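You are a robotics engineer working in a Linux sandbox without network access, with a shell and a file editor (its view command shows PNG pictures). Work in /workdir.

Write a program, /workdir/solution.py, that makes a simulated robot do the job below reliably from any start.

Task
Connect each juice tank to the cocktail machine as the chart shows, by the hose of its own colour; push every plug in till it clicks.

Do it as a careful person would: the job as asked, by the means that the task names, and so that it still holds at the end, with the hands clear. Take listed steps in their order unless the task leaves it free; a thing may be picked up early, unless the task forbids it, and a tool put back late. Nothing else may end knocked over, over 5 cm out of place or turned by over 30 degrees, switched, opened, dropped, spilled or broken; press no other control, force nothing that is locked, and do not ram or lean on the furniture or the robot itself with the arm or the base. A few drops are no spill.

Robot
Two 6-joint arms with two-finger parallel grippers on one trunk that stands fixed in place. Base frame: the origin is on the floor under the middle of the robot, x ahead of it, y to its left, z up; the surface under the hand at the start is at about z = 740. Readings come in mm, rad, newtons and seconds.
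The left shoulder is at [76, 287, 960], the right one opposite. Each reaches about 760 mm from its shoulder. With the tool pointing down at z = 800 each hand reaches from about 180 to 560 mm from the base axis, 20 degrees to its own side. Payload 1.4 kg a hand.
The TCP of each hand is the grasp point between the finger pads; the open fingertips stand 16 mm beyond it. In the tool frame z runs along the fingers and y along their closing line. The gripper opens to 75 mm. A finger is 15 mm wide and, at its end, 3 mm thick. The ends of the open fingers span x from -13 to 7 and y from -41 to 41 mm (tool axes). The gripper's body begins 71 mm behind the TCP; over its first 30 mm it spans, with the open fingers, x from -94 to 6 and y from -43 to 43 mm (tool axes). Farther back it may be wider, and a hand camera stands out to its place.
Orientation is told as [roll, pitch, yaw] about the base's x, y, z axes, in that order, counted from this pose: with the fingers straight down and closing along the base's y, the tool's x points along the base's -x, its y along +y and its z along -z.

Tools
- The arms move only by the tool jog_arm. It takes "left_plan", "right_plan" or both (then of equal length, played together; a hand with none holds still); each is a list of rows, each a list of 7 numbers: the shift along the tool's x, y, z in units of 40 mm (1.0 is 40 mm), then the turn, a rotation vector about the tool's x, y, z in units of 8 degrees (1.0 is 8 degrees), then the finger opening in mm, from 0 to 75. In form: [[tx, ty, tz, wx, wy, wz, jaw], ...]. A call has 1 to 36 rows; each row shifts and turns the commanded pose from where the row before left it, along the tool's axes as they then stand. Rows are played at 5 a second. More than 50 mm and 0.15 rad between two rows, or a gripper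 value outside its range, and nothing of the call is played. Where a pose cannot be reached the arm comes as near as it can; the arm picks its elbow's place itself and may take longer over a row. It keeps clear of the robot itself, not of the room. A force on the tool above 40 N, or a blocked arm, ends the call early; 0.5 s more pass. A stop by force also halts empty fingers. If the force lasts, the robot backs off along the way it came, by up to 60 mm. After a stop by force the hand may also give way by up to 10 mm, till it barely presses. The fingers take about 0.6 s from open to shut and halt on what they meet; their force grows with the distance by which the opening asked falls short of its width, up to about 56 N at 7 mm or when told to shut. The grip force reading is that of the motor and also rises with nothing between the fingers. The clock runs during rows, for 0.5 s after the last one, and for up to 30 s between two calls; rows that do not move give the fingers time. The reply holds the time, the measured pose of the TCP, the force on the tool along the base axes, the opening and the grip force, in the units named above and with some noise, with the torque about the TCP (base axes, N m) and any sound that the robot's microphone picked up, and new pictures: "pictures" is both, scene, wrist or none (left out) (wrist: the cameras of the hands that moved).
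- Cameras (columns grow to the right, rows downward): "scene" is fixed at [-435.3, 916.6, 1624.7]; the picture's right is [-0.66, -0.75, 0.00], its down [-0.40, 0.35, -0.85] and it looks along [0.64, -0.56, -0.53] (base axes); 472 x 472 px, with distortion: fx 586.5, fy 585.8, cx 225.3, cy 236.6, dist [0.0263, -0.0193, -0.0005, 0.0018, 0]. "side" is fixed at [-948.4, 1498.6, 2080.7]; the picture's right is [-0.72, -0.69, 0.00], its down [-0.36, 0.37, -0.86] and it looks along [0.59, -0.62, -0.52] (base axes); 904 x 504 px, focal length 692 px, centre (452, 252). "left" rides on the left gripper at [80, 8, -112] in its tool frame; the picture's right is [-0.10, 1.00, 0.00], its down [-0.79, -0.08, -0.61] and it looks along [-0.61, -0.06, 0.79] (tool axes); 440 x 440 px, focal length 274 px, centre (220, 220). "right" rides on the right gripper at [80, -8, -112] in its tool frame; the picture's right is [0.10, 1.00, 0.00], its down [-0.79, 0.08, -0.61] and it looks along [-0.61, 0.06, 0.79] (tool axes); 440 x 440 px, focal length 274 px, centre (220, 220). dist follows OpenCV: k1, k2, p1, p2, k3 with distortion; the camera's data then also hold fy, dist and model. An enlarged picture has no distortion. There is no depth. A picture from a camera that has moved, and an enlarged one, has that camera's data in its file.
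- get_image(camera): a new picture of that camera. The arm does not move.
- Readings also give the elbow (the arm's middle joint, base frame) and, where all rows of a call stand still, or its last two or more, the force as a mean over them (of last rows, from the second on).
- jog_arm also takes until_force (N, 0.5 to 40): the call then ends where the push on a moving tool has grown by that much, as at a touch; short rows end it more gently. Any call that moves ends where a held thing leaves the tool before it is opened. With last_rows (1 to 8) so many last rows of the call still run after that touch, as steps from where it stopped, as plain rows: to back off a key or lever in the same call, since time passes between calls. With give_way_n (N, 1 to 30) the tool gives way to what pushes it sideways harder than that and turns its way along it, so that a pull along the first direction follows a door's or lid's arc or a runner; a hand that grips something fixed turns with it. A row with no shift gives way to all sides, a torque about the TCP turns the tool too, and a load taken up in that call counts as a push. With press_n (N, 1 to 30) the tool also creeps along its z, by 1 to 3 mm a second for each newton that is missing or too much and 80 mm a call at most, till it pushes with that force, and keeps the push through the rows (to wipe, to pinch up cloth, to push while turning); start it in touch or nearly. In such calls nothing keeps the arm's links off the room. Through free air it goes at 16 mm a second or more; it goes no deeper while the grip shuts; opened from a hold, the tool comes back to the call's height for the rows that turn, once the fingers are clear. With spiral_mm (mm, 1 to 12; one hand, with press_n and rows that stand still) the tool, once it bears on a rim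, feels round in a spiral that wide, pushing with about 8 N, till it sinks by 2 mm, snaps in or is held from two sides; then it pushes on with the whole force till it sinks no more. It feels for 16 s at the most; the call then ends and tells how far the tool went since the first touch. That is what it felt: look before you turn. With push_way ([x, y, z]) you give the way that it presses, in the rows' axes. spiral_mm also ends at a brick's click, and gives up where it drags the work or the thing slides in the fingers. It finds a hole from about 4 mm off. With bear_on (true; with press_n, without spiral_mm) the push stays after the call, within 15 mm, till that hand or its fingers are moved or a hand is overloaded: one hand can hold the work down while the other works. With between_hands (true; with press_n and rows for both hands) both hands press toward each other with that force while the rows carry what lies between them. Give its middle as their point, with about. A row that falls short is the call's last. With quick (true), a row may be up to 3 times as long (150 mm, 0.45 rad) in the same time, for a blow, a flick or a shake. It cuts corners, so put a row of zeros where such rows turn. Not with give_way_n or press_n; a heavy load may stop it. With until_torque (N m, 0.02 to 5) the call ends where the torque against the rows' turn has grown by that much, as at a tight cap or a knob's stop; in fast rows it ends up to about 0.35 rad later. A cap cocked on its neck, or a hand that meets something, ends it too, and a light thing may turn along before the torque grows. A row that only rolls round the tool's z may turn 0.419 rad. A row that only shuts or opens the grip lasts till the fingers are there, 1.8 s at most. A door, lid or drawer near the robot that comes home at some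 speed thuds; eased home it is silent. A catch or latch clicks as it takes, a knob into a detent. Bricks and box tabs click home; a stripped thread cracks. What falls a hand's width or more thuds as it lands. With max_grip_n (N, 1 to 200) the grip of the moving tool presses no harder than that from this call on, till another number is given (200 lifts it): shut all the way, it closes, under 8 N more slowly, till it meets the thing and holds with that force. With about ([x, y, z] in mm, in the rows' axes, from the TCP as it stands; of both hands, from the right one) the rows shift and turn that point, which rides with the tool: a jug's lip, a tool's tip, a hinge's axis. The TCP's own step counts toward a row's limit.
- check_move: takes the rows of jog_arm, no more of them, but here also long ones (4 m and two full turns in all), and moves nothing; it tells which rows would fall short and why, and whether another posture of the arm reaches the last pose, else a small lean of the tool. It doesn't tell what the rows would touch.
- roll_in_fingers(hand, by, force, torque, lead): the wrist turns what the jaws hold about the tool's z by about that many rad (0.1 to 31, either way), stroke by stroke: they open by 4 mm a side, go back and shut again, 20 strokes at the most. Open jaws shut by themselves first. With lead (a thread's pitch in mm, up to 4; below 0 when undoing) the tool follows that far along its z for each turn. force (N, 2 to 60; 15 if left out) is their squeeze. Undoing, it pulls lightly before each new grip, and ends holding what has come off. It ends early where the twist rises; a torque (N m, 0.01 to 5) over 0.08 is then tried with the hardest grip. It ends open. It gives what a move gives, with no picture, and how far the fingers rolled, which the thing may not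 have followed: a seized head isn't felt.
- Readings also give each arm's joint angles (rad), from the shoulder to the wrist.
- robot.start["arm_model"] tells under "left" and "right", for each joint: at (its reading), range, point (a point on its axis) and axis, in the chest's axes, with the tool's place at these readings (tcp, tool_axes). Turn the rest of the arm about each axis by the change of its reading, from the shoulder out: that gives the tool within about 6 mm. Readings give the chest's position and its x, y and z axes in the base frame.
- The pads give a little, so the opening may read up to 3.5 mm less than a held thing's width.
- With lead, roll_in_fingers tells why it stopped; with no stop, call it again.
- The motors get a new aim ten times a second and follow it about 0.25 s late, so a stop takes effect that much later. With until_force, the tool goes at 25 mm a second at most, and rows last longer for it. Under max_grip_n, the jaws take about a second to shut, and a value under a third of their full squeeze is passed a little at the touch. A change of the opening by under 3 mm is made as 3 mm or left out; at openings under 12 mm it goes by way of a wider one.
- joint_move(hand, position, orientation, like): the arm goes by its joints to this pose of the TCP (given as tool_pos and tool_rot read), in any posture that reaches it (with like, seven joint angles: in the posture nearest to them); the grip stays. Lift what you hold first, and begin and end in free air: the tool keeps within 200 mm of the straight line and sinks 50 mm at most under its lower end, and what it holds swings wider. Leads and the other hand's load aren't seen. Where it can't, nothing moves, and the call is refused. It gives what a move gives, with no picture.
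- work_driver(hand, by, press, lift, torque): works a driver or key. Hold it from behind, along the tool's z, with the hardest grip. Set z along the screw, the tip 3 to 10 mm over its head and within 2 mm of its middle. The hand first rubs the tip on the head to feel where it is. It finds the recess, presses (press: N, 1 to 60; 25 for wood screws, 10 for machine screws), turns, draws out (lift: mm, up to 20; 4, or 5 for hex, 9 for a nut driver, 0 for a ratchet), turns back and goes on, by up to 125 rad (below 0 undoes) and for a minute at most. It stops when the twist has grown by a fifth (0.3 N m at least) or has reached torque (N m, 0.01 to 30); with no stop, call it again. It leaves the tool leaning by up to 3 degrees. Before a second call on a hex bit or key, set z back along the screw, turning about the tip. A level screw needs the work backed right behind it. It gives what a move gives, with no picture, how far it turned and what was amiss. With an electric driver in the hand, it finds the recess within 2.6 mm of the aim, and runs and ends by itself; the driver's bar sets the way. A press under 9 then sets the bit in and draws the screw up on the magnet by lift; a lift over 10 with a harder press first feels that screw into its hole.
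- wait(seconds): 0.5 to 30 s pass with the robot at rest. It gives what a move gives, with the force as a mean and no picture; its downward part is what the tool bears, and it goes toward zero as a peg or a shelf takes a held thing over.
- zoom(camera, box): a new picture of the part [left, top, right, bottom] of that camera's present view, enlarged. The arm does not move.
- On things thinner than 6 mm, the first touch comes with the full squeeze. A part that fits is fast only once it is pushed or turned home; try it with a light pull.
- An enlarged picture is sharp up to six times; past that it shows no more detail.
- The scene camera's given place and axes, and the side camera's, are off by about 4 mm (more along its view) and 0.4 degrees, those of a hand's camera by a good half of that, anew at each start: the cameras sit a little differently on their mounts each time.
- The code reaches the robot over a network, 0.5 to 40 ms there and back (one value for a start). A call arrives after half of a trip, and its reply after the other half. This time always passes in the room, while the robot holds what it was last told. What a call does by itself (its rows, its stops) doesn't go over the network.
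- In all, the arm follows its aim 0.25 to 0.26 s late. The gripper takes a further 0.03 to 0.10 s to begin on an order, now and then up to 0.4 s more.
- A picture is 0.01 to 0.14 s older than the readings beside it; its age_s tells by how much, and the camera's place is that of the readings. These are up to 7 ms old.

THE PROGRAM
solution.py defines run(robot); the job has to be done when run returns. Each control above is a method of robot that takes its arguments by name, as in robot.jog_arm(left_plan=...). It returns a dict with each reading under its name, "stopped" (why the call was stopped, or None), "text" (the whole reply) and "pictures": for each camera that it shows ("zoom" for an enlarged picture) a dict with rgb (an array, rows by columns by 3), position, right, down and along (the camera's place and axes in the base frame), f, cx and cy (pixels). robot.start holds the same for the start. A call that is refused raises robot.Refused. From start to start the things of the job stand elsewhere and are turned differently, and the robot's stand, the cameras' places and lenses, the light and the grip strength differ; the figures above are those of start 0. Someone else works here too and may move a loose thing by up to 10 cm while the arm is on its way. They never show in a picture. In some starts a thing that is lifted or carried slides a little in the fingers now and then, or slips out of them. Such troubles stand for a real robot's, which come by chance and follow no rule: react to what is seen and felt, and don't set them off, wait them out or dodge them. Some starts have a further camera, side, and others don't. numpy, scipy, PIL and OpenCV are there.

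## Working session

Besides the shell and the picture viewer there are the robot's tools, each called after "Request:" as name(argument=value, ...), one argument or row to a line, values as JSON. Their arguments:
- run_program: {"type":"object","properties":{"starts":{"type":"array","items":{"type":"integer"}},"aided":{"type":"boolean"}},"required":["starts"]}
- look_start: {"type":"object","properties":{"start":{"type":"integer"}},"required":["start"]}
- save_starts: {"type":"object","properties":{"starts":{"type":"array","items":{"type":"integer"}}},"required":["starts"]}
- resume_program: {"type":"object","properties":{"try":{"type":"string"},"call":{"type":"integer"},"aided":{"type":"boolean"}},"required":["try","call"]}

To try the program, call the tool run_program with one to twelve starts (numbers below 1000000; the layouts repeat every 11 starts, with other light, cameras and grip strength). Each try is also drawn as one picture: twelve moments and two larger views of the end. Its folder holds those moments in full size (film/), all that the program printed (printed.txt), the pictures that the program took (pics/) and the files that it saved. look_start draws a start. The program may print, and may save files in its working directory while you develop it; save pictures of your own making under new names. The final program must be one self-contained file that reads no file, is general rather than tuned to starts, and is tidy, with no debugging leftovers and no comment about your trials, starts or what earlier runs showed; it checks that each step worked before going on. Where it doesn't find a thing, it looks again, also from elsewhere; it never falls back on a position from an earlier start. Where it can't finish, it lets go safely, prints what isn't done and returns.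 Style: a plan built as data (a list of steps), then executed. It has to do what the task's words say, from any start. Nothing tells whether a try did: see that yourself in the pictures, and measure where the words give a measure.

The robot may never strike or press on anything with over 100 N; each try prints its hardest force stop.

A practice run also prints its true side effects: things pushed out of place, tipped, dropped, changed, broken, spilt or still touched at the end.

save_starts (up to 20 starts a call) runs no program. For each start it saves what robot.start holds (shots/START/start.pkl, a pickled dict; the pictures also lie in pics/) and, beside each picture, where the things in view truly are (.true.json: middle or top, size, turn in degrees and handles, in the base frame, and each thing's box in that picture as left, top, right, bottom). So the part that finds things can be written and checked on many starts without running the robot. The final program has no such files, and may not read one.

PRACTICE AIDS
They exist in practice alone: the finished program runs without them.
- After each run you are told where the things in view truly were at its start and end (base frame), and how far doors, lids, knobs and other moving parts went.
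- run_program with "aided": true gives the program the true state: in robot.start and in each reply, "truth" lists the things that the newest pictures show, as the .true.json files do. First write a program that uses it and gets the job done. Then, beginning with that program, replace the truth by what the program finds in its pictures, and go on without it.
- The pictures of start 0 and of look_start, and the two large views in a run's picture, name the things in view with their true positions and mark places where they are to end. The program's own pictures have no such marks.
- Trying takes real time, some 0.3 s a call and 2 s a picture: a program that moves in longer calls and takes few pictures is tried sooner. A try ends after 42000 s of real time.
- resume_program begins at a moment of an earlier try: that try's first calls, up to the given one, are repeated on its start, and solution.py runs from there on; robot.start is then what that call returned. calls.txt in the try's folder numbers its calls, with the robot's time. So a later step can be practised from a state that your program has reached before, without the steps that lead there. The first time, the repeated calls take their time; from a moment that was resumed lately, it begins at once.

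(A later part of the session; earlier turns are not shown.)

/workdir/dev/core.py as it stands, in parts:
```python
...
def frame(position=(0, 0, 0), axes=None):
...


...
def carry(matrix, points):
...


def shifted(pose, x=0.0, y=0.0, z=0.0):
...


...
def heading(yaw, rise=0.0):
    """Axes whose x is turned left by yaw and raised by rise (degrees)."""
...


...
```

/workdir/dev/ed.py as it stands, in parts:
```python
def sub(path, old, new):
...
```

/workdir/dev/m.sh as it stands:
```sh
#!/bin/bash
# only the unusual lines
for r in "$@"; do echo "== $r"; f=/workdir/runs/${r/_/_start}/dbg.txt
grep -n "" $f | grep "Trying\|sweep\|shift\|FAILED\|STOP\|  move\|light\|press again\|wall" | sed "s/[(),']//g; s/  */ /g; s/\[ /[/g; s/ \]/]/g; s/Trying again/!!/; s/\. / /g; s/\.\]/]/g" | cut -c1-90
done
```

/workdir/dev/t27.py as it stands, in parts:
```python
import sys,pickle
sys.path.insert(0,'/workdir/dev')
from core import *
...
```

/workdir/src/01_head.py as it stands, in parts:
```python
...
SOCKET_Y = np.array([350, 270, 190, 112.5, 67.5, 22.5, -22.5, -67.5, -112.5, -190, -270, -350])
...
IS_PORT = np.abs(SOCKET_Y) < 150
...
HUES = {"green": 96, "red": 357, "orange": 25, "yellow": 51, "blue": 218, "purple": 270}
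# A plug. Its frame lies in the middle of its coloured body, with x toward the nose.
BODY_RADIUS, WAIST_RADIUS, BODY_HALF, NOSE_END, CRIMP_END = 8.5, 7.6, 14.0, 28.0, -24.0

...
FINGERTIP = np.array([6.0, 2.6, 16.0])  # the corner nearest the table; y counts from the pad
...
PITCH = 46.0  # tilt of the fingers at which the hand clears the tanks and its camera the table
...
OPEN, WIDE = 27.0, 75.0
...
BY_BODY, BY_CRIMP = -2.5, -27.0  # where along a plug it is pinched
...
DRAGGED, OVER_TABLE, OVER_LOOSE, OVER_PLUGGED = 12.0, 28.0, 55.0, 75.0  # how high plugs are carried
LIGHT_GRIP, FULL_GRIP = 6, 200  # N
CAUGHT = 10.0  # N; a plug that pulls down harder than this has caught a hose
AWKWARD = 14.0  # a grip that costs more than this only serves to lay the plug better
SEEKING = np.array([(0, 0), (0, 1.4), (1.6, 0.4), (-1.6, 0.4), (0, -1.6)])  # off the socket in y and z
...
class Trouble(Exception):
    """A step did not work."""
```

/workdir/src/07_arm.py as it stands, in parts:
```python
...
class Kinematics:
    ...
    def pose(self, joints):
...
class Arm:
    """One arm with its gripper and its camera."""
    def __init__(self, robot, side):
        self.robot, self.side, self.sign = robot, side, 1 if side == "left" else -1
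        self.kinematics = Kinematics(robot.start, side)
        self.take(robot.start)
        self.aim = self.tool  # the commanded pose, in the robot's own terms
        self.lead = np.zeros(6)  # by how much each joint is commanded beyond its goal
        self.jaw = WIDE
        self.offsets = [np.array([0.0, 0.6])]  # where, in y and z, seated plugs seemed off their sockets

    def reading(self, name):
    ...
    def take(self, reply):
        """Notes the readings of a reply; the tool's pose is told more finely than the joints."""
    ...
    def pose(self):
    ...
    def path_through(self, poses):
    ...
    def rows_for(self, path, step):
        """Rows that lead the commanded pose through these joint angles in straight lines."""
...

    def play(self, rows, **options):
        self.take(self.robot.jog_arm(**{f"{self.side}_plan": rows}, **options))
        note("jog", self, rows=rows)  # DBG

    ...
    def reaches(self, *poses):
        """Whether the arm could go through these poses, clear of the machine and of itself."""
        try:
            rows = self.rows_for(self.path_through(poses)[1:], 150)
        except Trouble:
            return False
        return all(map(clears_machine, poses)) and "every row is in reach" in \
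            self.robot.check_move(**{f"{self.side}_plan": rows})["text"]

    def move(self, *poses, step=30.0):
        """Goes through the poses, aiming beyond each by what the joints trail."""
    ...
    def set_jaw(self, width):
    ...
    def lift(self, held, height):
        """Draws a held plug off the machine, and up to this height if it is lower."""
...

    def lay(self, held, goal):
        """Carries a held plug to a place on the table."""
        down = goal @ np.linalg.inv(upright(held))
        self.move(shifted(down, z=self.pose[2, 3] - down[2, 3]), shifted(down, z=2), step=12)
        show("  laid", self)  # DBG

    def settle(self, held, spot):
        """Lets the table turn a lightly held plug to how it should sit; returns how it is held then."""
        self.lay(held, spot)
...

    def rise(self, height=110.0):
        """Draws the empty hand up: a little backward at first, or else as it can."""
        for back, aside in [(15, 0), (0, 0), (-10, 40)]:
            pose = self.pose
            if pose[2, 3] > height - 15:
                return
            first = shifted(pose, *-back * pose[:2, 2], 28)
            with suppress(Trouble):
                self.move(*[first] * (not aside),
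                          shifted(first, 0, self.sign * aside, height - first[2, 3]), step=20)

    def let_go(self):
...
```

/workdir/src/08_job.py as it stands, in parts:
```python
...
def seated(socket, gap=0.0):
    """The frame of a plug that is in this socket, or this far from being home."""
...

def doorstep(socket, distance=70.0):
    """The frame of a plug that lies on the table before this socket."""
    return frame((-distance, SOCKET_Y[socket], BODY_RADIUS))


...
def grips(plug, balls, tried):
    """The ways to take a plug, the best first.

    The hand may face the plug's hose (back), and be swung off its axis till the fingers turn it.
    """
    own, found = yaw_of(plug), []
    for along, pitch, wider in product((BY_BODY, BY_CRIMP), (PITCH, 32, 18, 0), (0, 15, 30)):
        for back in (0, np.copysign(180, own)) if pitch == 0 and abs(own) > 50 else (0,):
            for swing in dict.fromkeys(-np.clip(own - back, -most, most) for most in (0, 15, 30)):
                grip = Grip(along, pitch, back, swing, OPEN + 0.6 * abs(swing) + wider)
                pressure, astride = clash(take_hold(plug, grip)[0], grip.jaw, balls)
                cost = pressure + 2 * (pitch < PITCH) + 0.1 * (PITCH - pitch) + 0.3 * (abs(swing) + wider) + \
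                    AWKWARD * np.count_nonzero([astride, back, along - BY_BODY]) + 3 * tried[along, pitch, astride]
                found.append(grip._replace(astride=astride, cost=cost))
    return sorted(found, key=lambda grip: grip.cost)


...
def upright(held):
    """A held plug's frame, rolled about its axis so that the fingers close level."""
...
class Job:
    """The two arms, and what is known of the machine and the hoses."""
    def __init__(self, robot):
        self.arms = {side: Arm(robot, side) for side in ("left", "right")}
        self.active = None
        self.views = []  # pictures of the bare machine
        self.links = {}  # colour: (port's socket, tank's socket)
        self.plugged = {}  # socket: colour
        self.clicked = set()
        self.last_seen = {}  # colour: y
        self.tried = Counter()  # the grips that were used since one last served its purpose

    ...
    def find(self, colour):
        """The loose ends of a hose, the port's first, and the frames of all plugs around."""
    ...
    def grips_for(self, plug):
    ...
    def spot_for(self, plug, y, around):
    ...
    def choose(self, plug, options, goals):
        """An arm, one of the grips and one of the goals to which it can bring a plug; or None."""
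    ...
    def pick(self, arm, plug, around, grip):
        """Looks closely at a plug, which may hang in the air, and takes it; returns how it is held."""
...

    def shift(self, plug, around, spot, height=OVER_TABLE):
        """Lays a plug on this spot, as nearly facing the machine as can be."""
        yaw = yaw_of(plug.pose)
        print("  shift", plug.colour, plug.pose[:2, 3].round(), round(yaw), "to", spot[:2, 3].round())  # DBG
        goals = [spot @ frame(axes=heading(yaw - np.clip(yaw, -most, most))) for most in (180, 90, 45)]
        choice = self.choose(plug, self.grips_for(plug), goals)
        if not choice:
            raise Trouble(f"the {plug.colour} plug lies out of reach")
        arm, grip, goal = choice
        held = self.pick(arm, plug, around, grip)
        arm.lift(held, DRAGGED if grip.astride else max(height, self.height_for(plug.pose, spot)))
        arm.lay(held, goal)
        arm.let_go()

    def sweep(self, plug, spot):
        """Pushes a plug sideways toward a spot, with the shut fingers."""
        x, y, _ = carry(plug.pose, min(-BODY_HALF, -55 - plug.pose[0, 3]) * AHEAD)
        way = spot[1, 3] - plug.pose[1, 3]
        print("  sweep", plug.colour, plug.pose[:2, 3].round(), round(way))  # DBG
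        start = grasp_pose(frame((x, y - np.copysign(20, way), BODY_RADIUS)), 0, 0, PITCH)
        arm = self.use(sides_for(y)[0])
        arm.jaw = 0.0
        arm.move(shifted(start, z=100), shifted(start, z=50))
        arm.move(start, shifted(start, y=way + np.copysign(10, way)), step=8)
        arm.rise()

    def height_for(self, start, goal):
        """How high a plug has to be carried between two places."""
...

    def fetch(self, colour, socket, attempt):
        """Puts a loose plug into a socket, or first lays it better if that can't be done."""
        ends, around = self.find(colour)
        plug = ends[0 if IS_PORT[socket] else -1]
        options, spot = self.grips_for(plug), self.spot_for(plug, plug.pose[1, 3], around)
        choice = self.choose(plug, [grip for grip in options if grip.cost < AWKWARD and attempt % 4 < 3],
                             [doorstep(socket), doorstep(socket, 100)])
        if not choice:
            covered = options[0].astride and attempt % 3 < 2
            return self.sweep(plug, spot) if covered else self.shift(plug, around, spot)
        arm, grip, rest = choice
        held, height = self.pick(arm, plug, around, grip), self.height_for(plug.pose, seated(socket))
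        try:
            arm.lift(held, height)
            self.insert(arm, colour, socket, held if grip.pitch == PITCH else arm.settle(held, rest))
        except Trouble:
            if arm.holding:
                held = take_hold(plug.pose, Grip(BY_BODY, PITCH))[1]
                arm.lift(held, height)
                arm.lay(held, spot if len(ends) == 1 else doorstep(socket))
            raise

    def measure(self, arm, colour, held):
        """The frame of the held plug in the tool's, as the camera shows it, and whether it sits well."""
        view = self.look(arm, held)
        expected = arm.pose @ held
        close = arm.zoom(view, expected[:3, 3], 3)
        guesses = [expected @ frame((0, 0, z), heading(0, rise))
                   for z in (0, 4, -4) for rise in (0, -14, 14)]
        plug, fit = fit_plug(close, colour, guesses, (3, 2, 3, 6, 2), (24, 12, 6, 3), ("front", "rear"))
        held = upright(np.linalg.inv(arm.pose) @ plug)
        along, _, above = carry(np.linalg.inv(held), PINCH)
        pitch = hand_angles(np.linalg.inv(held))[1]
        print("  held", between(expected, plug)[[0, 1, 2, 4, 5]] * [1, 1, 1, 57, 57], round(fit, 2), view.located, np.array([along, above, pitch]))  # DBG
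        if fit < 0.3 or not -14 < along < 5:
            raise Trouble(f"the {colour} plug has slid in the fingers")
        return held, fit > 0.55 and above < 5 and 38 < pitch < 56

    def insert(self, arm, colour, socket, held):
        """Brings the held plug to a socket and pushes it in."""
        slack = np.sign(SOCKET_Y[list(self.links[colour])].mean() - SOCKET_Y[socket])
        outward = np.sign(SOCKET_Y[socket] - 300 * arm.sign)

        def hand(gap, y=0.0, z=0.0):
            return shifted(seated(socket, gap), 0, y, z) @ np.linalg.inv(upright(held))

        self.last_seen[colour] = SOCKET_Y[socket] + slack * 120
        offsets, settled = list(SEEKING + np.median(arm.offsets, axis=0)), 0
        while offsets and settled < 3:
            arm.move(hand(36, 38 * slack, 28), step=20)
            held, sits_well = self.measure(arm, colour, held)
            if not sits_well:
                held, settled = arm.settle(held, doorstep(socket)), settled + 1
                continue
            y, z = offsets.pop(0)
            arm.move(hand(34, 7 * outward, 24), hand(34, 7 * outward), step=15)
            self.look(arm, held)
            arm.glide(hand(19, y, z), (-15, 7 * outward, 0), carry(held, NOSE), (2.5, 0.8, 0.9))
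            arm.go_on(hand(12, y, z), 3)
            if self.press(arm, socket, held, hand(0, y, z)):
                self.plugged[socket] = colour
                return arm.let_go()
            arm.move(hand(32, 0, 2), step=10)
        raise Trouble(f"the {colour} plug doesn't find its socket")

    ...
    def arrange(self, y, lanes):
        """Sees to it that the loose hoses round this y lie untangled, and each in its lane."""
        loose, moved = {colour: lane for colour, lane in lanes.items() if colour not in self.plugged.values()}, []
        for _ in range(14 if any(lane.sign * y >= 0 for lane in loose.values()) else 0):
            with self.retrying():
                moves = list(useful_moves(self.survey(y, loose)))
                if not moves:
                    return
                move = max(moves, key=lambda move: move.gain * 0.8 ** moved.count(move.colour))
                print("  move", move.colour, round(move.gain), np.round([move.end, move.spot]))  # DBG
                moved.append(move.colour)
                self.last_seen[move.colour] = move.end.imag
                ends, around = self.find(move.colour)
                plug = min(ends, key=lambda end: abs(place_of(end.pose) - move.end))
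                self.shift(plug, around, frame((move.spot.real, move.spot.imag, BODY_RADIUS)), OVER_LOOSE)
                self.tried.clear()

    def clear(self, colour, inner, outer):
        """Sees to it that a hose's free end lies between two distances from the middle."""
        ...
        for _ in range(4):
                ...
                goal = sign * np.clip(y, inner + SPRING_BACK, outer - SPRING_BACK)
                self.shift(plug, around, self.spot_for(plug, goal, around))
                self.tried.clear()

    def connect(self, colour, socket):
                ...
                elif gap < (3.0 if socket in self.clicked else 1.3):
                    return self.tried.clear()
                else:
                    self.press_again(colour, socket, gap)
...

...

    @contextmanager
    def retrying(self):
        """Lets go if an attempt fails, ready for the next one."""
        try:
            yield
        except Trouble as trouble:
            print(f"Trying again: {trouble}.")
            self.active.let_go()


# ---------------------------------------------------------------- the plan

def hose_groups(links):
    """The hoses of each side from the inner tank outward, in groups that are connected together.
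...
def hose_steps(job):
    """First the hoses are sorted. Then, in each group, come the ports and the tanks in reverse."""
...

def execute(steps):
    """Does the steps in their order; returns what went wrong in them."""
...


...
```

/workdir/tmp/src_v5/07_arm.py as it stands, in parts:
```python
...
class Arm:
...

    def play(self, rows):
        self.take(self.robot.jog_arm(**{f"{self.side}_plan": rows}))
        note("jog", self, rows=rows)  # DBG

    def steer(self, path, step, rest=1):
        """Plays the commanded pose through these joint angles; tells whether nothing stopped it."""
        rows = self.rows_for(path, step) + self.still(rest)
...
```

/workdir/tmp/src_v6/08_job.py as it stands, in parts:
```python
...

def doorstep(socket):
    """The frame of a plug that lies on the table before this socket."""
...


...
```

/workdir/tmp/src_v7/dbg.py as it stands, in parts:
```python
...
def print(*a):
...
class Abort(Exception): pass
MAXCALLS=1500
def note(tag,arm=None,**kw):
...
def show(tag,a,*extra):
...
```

```bash
cd /workdir && cat > /tmp/e.py <<'EOF'
import sys; sys.path.insert(0,'/workdir/dev')
from ed import sub
J='src/08_job.py'; A='src/07_arm.py'; H='src/01_head.py'
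def cut(path,a,b,new):
    s=open(path).read(); i=s.index(a); j=s.index(b,i) if b else len(s)
    open(path,'w').write(s[:i]+new+s[j:])
cut(A,'    def lay(','    def rise(','''    def lay(self, held, goal):
        """Carries a held plug to a place on the table."""
        down = goal @ np.linalg.inv(upright(held))
        down = shifted(down, z=2 + max(0, 1 - carry(down, FINGERTIP)[2]))
        self.move(shifted(down, z=self.pose[2, 3] - down[2, 3]), down, step=[12, 8])
        show("  laid", self)  # DBG

''')
sub(A,'''    def play(self, rows, **options):
        self.take(self.robot.jog_arm(**{f"{self.side}_plan": rows}, **options))
''','''    def play(self, rows):
        try:
            self.take(self.robot.jog_arm(**{f"{self.side}_plan": rows}))
        except self.robot.Refused as refusal:
            raise Trouble(f"the {self.side} arm refuses a move: {refusal}") from refusal
''')
sub(A,'''            rows = self.rows_for(self.path_through(poses)[1:], 150)
        except Trouble:
            return False
        return all(map(clears_machine, poses)) and "every row is in reach" in \\
            self.robot.check_move(**{f"{self.side}_plan": rows})["text"]
''','''            plan = {f"{self.side}_plan": self.rows_for(self.path_through(poses)[1:], 150)}
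            return (all(map(clears_machine, poses))
                    and "every row is in reach" in self.robot.check_move(**plan)["text"])
        except (Trouble, self.robot.Refused):
            return False
''')
sub(A,'''        self.jaw = WIDE
        self.offsets''','''        self.jaw = WIDE
        self.heard = ""  # the sounds during the last move
        self.offsets''')
sub(H,'LIGHT_GRIP, FULL_GRIP = 6, 200  # N\n','')
sub(H,'BODY_RADIUS, WAIST_RADIUS, BODY_HALF, NOSE_END, CRIMP_END = 8.5, 7.6, 14.0, 28.0, -24.0','BODY_RADIUS, BODY_HALF, NOSE_END, CRIMP_END = 8.5, 14.0, 28.0, -24.0')
sub(J,'''def doorstep(socket, distance=70.0):''','def doorstep(socket):')
sub(J,'frame((-distance, SOCKET_Y','frame((-70, SOCKET_Y')
sub(J,'3 * tried[along, pitch, astride]','6 * tried[along, pitch, astride]')
sub(J,'''        held = self.pick(arm, plug, around, grip)
        arm.lift(held, DRAGGED if grip.astride else max(height, self.height_for(plug.pose, spot)))
        arm.lay(held, goal)
        arm.let_go()
''','''        held = self.pick(arm, plug, around, grip)
        with self.carrying(held, plug.pose):
            arm.lift(held, DRAGGED if grip.astride else max(height, self.height_for(plug.pose, spot)))
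            arm.lay(held, goal)
        arm.let_go()
        self.tried.clear()
''')
sub(J,'''    def shift(self''','''    @contextmanager
    def carrying(self, held, refuge):
        """Lays the held plug on a place of refuge if something goes wrong."""
        arm = self.active
        try:
            yield
        except Trouble:
            if arm.holding:
                arm.lift(held, self.height_for(arm.pose, refuge))
                arm.lay(held, refuge)
            raise

    def shift(self''')
sub(J,'''BODY_RADIUS)), 0, 0, PITCH)
''','''BODY_RADIUS)), 0, 0, PITCH)
        start = shifted(start, z=1)
''')
cut(J,'    def fetch(','    def measure(','''    def fetch(self, colour, socket, attempt):
        """Puts a loose plug into a socket, or first lays it better if that can't be done."""
        ends, around = self.find(colour)
        plug = ends[0 if IS_PORT[socket] else -1]
        options, spot = self.grips_for(plug), self.spot_for(plug, plug.pose[1, 3], around)
        fit = [grip for grip in options if (grip.along, grip.pitch) == (BY_BODY, PITCH)
               and grip.cost < AWKWARD + 3 * max(attempt - 3, 0)]
        choice = self.choose(plug, fit, [doorstep(socket)])
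        if choice:
            arm, grip, _ = choice
            held = self.pick(arm, plug, around, grip)
            with self.carrying(held, spot if colour in self.plugged.values() else doorstep(socket)):
                arm.lift(held, self.height_for(plug.pose, seated(socket)))
                self.insert(arm, colour, socket, held)
        elif options[0].astride and attempt % 3 < 2:
            self.sweep(plug, spot)
        else:
            self.shift(plug, around, spot)

''')
sub(J,'''as the camera shows it, and whether it sits well."""''','''as the camera shows it."""''')
sub(J,'''        if fit < 0.3 or not -14 < along < 5:
            raise Trouble(f"the {colour} plug has slid in the fingers")
        return held, fit > 0.55 and above < 5 and 38 < pitch < 56
''','''        if not (fit > 0.5 and -14 < along < 5 and above < 5 and 39 < pitch < 56):
            raise Trouble(f"the {colour} plug has slid in the fingers")
        return held
''')
cut(J,'        offsets, settled = list(','            arm.move(hand(34, 7','''        for y, z in SEEKING + np.median(arm.offsets, axis=0):
            arm.move(hand(36, 38 * slack, 28), step=20)
            held = self.measure(arm, colour, held)
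''')
sub(J,'''                return arm.let_go()
''','''                arm.let_go()
                return
''')
sub(J,'''OVER_LOOSE)
                self.tried.clear()
''','''OVER_LOOSE)
        raise Trouble("the loose hoses don't stay sorted")
''')
sub(J,'''        for _ in range(14 if any(lane.sign * y >= 0 for lane in loose.values()) else 0):
''','''        if all(lane.sign * y < 0 for lane in loose.values()):
            return
        for _ in range(14):
''')
sub(J,'''self.spot_for(plug, goal, around))
                self.tried.clear()
''','''self.spot_for(plug, goal, around))
        raise Trouble(f"the free end of the {colour} hose doesn't stay clear of the ports")
''')
sub(J,'''                    return self.tried.clear()
''','''                    self.tried.clear()
                    return
''')
cut(J,'def execute(steps):',None,'''def last_checks(job):
    """Every socket is looked at once more, and mended if it needs that."""
    colours = {socket: colour for colour, link in job.links.items() for socket in link}
    return [(job.connect, colours[socket], socket) for socket in sorted(colours, reverse=True)]


def execute(steps):
    """Does the steps in their order; returns what went wrong in them."""
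    troubles = []
    for action, *arguments in steps:
        print("STEP", action.__name__, [a if isinstance(a, str) else round(float(min(a, 999))) for a in arguments if not isinstance(a, dict)], "call", action.__self__.arms["left"].robot._n)  # DBG
        try:
            action(*arguments)
        except Trouble as trouble:
            print("FAILED", trouble)  # DBG
            troubles.append(trouble)
    return troubles


def run(robot):
    job = Job(robot)
    troubles = execute([(job.learn, "right"), (job.learn, "left")]) or execute([(job.read_chart,)])
    if troubles:
        troubles.append("no hose is connected")
    else:
        for trouble in execute(hose_steps(job)):
            print(f"Left to the last checks: {trouble}.")
        troubles = execute(last_checks(job))
    troubles += execute([(job.park, side) for side in job.arms])
    for trouble in troubles:
        print(f"Not done: {trouble}.")
    if not troubles:
        print(f"All twelve plugs are home; {len(job.clicked)} were heard to click.")
''')
EOF
python3 /tmp/e.py && sed -i 's/^MAXCALLS=1500/MAXCALLS=1900/' src/dbg.py && ./build.sh && python3 -c "import solution"; cat src/06_chart.py; grep -h "  held" runs/02[456]_start*/dbg.txt | sed 's/.*\] \([0-9.]*\) [TF].*/\1/' | sort -n | uniq -c | tr '\n' ';'; grep -h "  held" runs/02[456]_start*/dbg.txt | grep "\] 0.[0-5][0-9]* [TF]" | head
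```

```text
# ---------------------------------------------------------------- the chart

def grid(columns, rows):
    return np.stack(np.meshgrid(np.linspace(*columns, 40), np.linspace(*rows, 48)), -1)


def figure(view, pixels):
    """The dark figure in the middle of a grid of pixels, as a vector for comparing."""
    patch = sample(view.grey, pixels)
    ink = patch <= (patch.min() + np.percentile(patch, 75)) / 2
    _, labels, boxes, _ = cv2.connectedComponentsWithStats(ink.astype(np.uint8))
    middle = labels[12:-12, 10:-10].ravel()
    label = np.bincount(middle, middle > 0).argmax()
    x, y, width, height = boxes[label, :4]
    shape = (labels == label)[y:y + height, x:x + width].astype(np.float32)
    shape = cv2.GaussianBlur(cv2.resize(shape, (16, 24), interpolation=cv2.INTER_AREA), (0, 0), 1)
    return unit((shape - shape.mean()).ravel())


def port_figures(views):
    """The figure over each port, blended from the views that show it."""
    figures = np.zeros((6, 16 * 24))
    for port, y in enumerate(SOCKET_Y[IS_PORT]):
        cell = np.insert(grid((y + 13, y - 13), (PANEL_TOP - 1, SOCKET_Z + 12)), 0, 0.0, -1)
        for view in views:
            pixels = view.project(cell)
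            if view.shows(pixels).all():
                area = np.linalg.det([pixels[0, -1] - pixels[0, 0], pixels[-1, 0] - pixels[0, 0]])
                figures[port] += area ** 2 * figure(view, pixels)
    return unit(figures)


def tank_sockets(views):
    """The socket of each colour's tank, by the colour of its ring."""
    tanks, shares = np.flatnonzero(~IS_PORT), np.zeros((len(HUES), 6))
    for view in views:
        pixels = view.project(SOCKETS[tanks, None] + 9 * circle(12))
        for row, colour in enumerate(HUES):
            seen = sample(view.mask(colour).astype(np.float32), pixels) * view.shows(pixels)
            shares[row] = np.maximum(shares[row], seen.mean(1))
    rows, columns = linear_sum_assignment(-shares)
    print("  tanks", shares[rows, columns])  # DBG
    if np.sort(shares[rows, columns])[1] < 0.3:
        raise Trouble("the tanks' colours aren't clear")
    return dict(zip(HUES, tanks[columns].tolist()))


def find_bar(view, colour):
    """The left and right end of the chart's bar of this colour, in pixels, or None."""
    mask = cv2.morphologyEx(view.mask(colour).astype(np.uint8), cv2.MORPH_CLOSE, np.ones((3, 5)))
    _, labels, boxes, _ = cv2.connectedComponentsWithStats(mask)
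    for label in np.argsort(-boxes[:, cv2.CC_STAT_WIDTH]):
        left, _, width, height, _ = boxes[label]
        if not (35 < width < 200 and height < 0.45 * width):
            continue
        pixels = np.argwhere(labels == label)[:, ::-1]
        share = (pixels[:, 0] - left) / width
        ends = np.array([pixels[share < 0.12].mean(0), pixels[share > 0.87].mean(0)])
        if sample(view.grey, ends.mean(0) + np.outer([1, -1], [0, 0.11 * width])).min() > 0.7:
            return ends[np.argsort(-view.rays(ends) @ view.pose[1, :3])]
    return None


def chart_ports(view, figures):
    """The socket of the port that the chart gives for each colour, or None if it can't be read."""
    bars = {colour: find_bar(view, colour) for colour in HUES}
    if any(bar is None for bar in bars.values()):
        return None
    colours = sorted(bars, key=lambda colour: -view.rays(bars[colour][1]) @ view.pose[2, :3])
    places = np.array([(end, row) for row in range(6) for end in (0, 1)], float)
    warp = cv2.findHomography(places, np.vstack([bars[colour] for colour in colours]))[0]
    cells = [cv2.perspectiveTransform(grid((1.12, 1.52), (row - 0.6, row + 0.6)), warp)
             for row in range(6)]
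    likeness = np.array([figure(view, cell) for cell in cells]) @ figures.T
    rows, ports = linear_sum_assignment(-likeness)
    print("  chart", colours, ports + 1, likeness[rows, ports], np.sort(likeness, 1)[:, -2])  # DBG
    if (likeness.argmax(1) == ports).sum() < 5 or np.sort(likeness[rows, ports])[1] < 0.6:
        return None
    return dict(zip(colours, np.flatnonzero(IS_PORT)[ports].tolist()))


      1 0.0;      4 0.53;     11 0.6;     41 0.67;     92 0.73;     95 0.8;     55 0.87;      1 0.88;      8 0.93;  held [-0.2  -0.13  0.07 -0.83  0.34] 0.53 True [-2.87 -0.44 43.96]
  held [ 0.  0.  0. -0.  0.] 0.0 True [ 2.42  1.33 51.2 ]
  held [ 0.16 -0.5   0.54  2.22 -2.63] 0.53 True [ 1.77 -0.51 51.98]
  held [ 0.02 -0.39 -1.81  1.85 -1.6 ] 0.53 True [-0.92  2.07 51.21]
  held [ 0.09  1.17 -0.62  6.16 -0.48] 0.53 True [-2.59 -0.05 53.19]
```

```bash
cd /workdir && grep -n -B3 -A4 "  held.*\] 0.\(0\|53\) [TF]" runs/024_start*/dbg.txt runs/026_start11[1-9]/dbg.txt | sed "s/runs.//; s/_start/_/; s/.dbg.txt//; s/[(),']//g; s/  */ /g" | cut -c1-130
```

```text
024_10-289- down n785 [ -81. -259.8 16.5] p46 F [0. 1. 2.] o 26.9 [-2.6 -1.8 0. ]
024_10-290- shut n786 [ -80.9 -259.7 16.4] p46 F [0. 0. 2.] o 15.2
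024_10-291- lifted n787 [ -82.8 -260.5 81.2] p45 F [-0. -0. -2.] o 15.2
024_10:292: held [-0.2 -0.13 0.07 -0.83 0.34] 0.53 True [-2.87 -0.44 43.96]
024_10-293- touch n797 [ -38.8 -349.7 49. ] p44 F [-3. -0. 1.] o 15.2 [0.4 0.2 0.7]
024_10-294- push 8 n798 [ -29.9 -348.3 50.2] p44 F [-10. 0. 0.] o 15.2 [9.4 1.5 2.2] 
024_10-295- push 15 n799 [ -26. -347.8 50.9] p45 F [-20. 1. 3.] o 15.2 [13.3 1.9 3.1] 
024_10-296- push 26 n800 [ -20.2 -347.4 52.6] p45 F [-22. 0. -2.] o 15.2 [19.2 2.5 5.3] snap
--
024_5-231- down n631 [-60.9 107.3 18.8] p47 F [1. 1. 8.] o 26.8 [ 6.9 -1.1 2.5]
024_5-232- shut n632 [-62.4 104.6 21.4] p48 F [-2. 1. 11.] o 15.2
024_5-233- lifted n633 [-70.3 107.2 69.6] p46 F [ 0. 0. -6.] o 4.2
024_5:234: held [ 0. 0. 0. -0. 0.] 0.0 True [ 2.42 1.33 51.2 ]
024_5-235-Trying again: the orange plug doesnt sit well in the fingers.
024_5-236- scan 190 True []
024_5-237- scan 70 True [o -55 112 34 0.7 y -74 -74 -1 1.0 y -73 -121 1 1.0]
024_5-238- hover [-54.38 111.05 9.29] 33 -5 0.94 True -2.0 46.0 0.0 -15.0 36.0
--
024_5-242- down n658 [-59.2 105.4 17.8] p44 F [ 2. -0. 3.] o 36.0 [ 5.3 -2. 1. ]
024_5-243- shut n659 [-61.3 108.4 16.5] p44 F [2. 1. 3.] o 16.0
024_5-244- lifted n660 [-65.5 106.1 47.4] p41 F [ 11. -3. -21.] o 16.0
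024_5:245: held [ 0.16 -0.5 0.54 2.22 -2.63] 0.53 True [ 1.77 -0.51 51.98]
024_5-246- laid n669 [-72.9 136.7 20.1] p52 F [-4. 0. 4.] o 16.0
024_5-247-Trying again: the left hand is held off its goal by [-23. -48. -13.] mm.
024_5-248- scan 190 True [o -62 143 41 0.9]
024_5-249- scan 143 True [o -62 143 39 0.8 y -74 -74 -1 1.0]
--
024_8-176- down n502 [-77.8 143.1 17.4] p49 F [0. 0. 6.] o 27.0 [ 5.7 -4.2 1.5]
024_8-177- shut n503 [-77.7 143.3 17.3] p50 F [ 1. -0. 5.] o 15.4
024_8-178- lifted n504 [-79.5 148. 78.6] p49 F [-0. 1. -3.] o 15.4
024_8:179: held [ 0.02 -0.39 -1.81 1.85 -1.6 ] 0.53 True [-0.92 2.07 51.21]
024_8-180- touch n516 [-37.4 271. 50. ] p51 F [-2. -0. 2.] o 15.4 [0.9 0.7 0.4]
024_8-181- push 8 n517 [-35.3 272.2 50.6] p51 F [-15. -1. 4.] o 15.4 [2.9 2. 0.9] 
024_8-182- eased n519 [-37.5 270.2 49.1] p50 F [-1. 0. 0.] o 15.4 [ 0.7 -0.2 -0.9]
024_8-183- held [ -0.86 0.4 4.14 -19.97 1.73] 0.8 True [-0.78 -1.93 31.14]
```

```bash
cd /workdir && sed -i 's/if not (fit > 0.5 and/if not (fit > 0.55 and/' src/08_job.py && cat > dev/x_stress.py <<'EOF'

# practice only: other layouts are made by moving plugs at random, and slips by opening the fingers
def main(robot):
    rng=np.random.default_rng(int(robot.start['pictures']['scene']['rgb'].sum()))
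    job=Job(robot)
    execute([(job.learn,"right"),(job.learn,"left"),(job.read_chart,)])
    for colour in rng.choice(list(HUES),SCRAMBLES,replace=False):
        d=rng.uniform([-40,-100],[40,100]); yaw=rng.uniform(-35,35); colour=str(colour)
        try:
            ends,_=job.find(colour)
            for p in sorted([e.pose for e in ends],key=lambda p:-p[1,3]*d[1]):
                spot=frame((np.clip(p[0,3]+d[0],-130,-45),np.clip(p[1,3]+d[1],-470,470),BODY_RADIUS+4),heading(yaw))
                now,around=job.find(colour)
                job.shift(min(now,key=lambda e:np.linalg.norm(e.pose[:3,3]-p[:3,3])),around,spot,OVER_LOOSE)
        except Trouble as t:
            print('scramble:',t); job.active.let_go()
    print('SCRAMBLED'); job.last_seen.clear()
    def drop(arm):
        print('  SLIP at',arm.pose[:3,3].round()); jaw=arm.jaw; arm.set_jaw(30); arm.set_jaw(jaw)
    measure,lift=Job.measure,Arm.lift
    def measure2(self,arm,colour,held):
        if rng.random()<SLIPS: drop(arm)
        return measure(self,arm,colour,held)
    def lift2(self,held,height):
        lift(self,held,height)
        if rng.random()<SLIPS/2: drop(self)
    Job.measure,Arm.lift=measure2,lift2
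    execute(hose_steps(job))
    for t in execute(last_checks(job))+execute([(job.park,s) for s in job.arms]): print('Not done',t)
SCRAMBLES,SLIPS=2,0.12
EOF
./build.sh dev/x_stress.py && python3 -c "import solution"; sed -i 's/"Trying\\|sweep/"SLIP\\|SCRAM\\|Not done\\|Trying\\|sweep/' dev/m.sh
```

```text
(no output)
```

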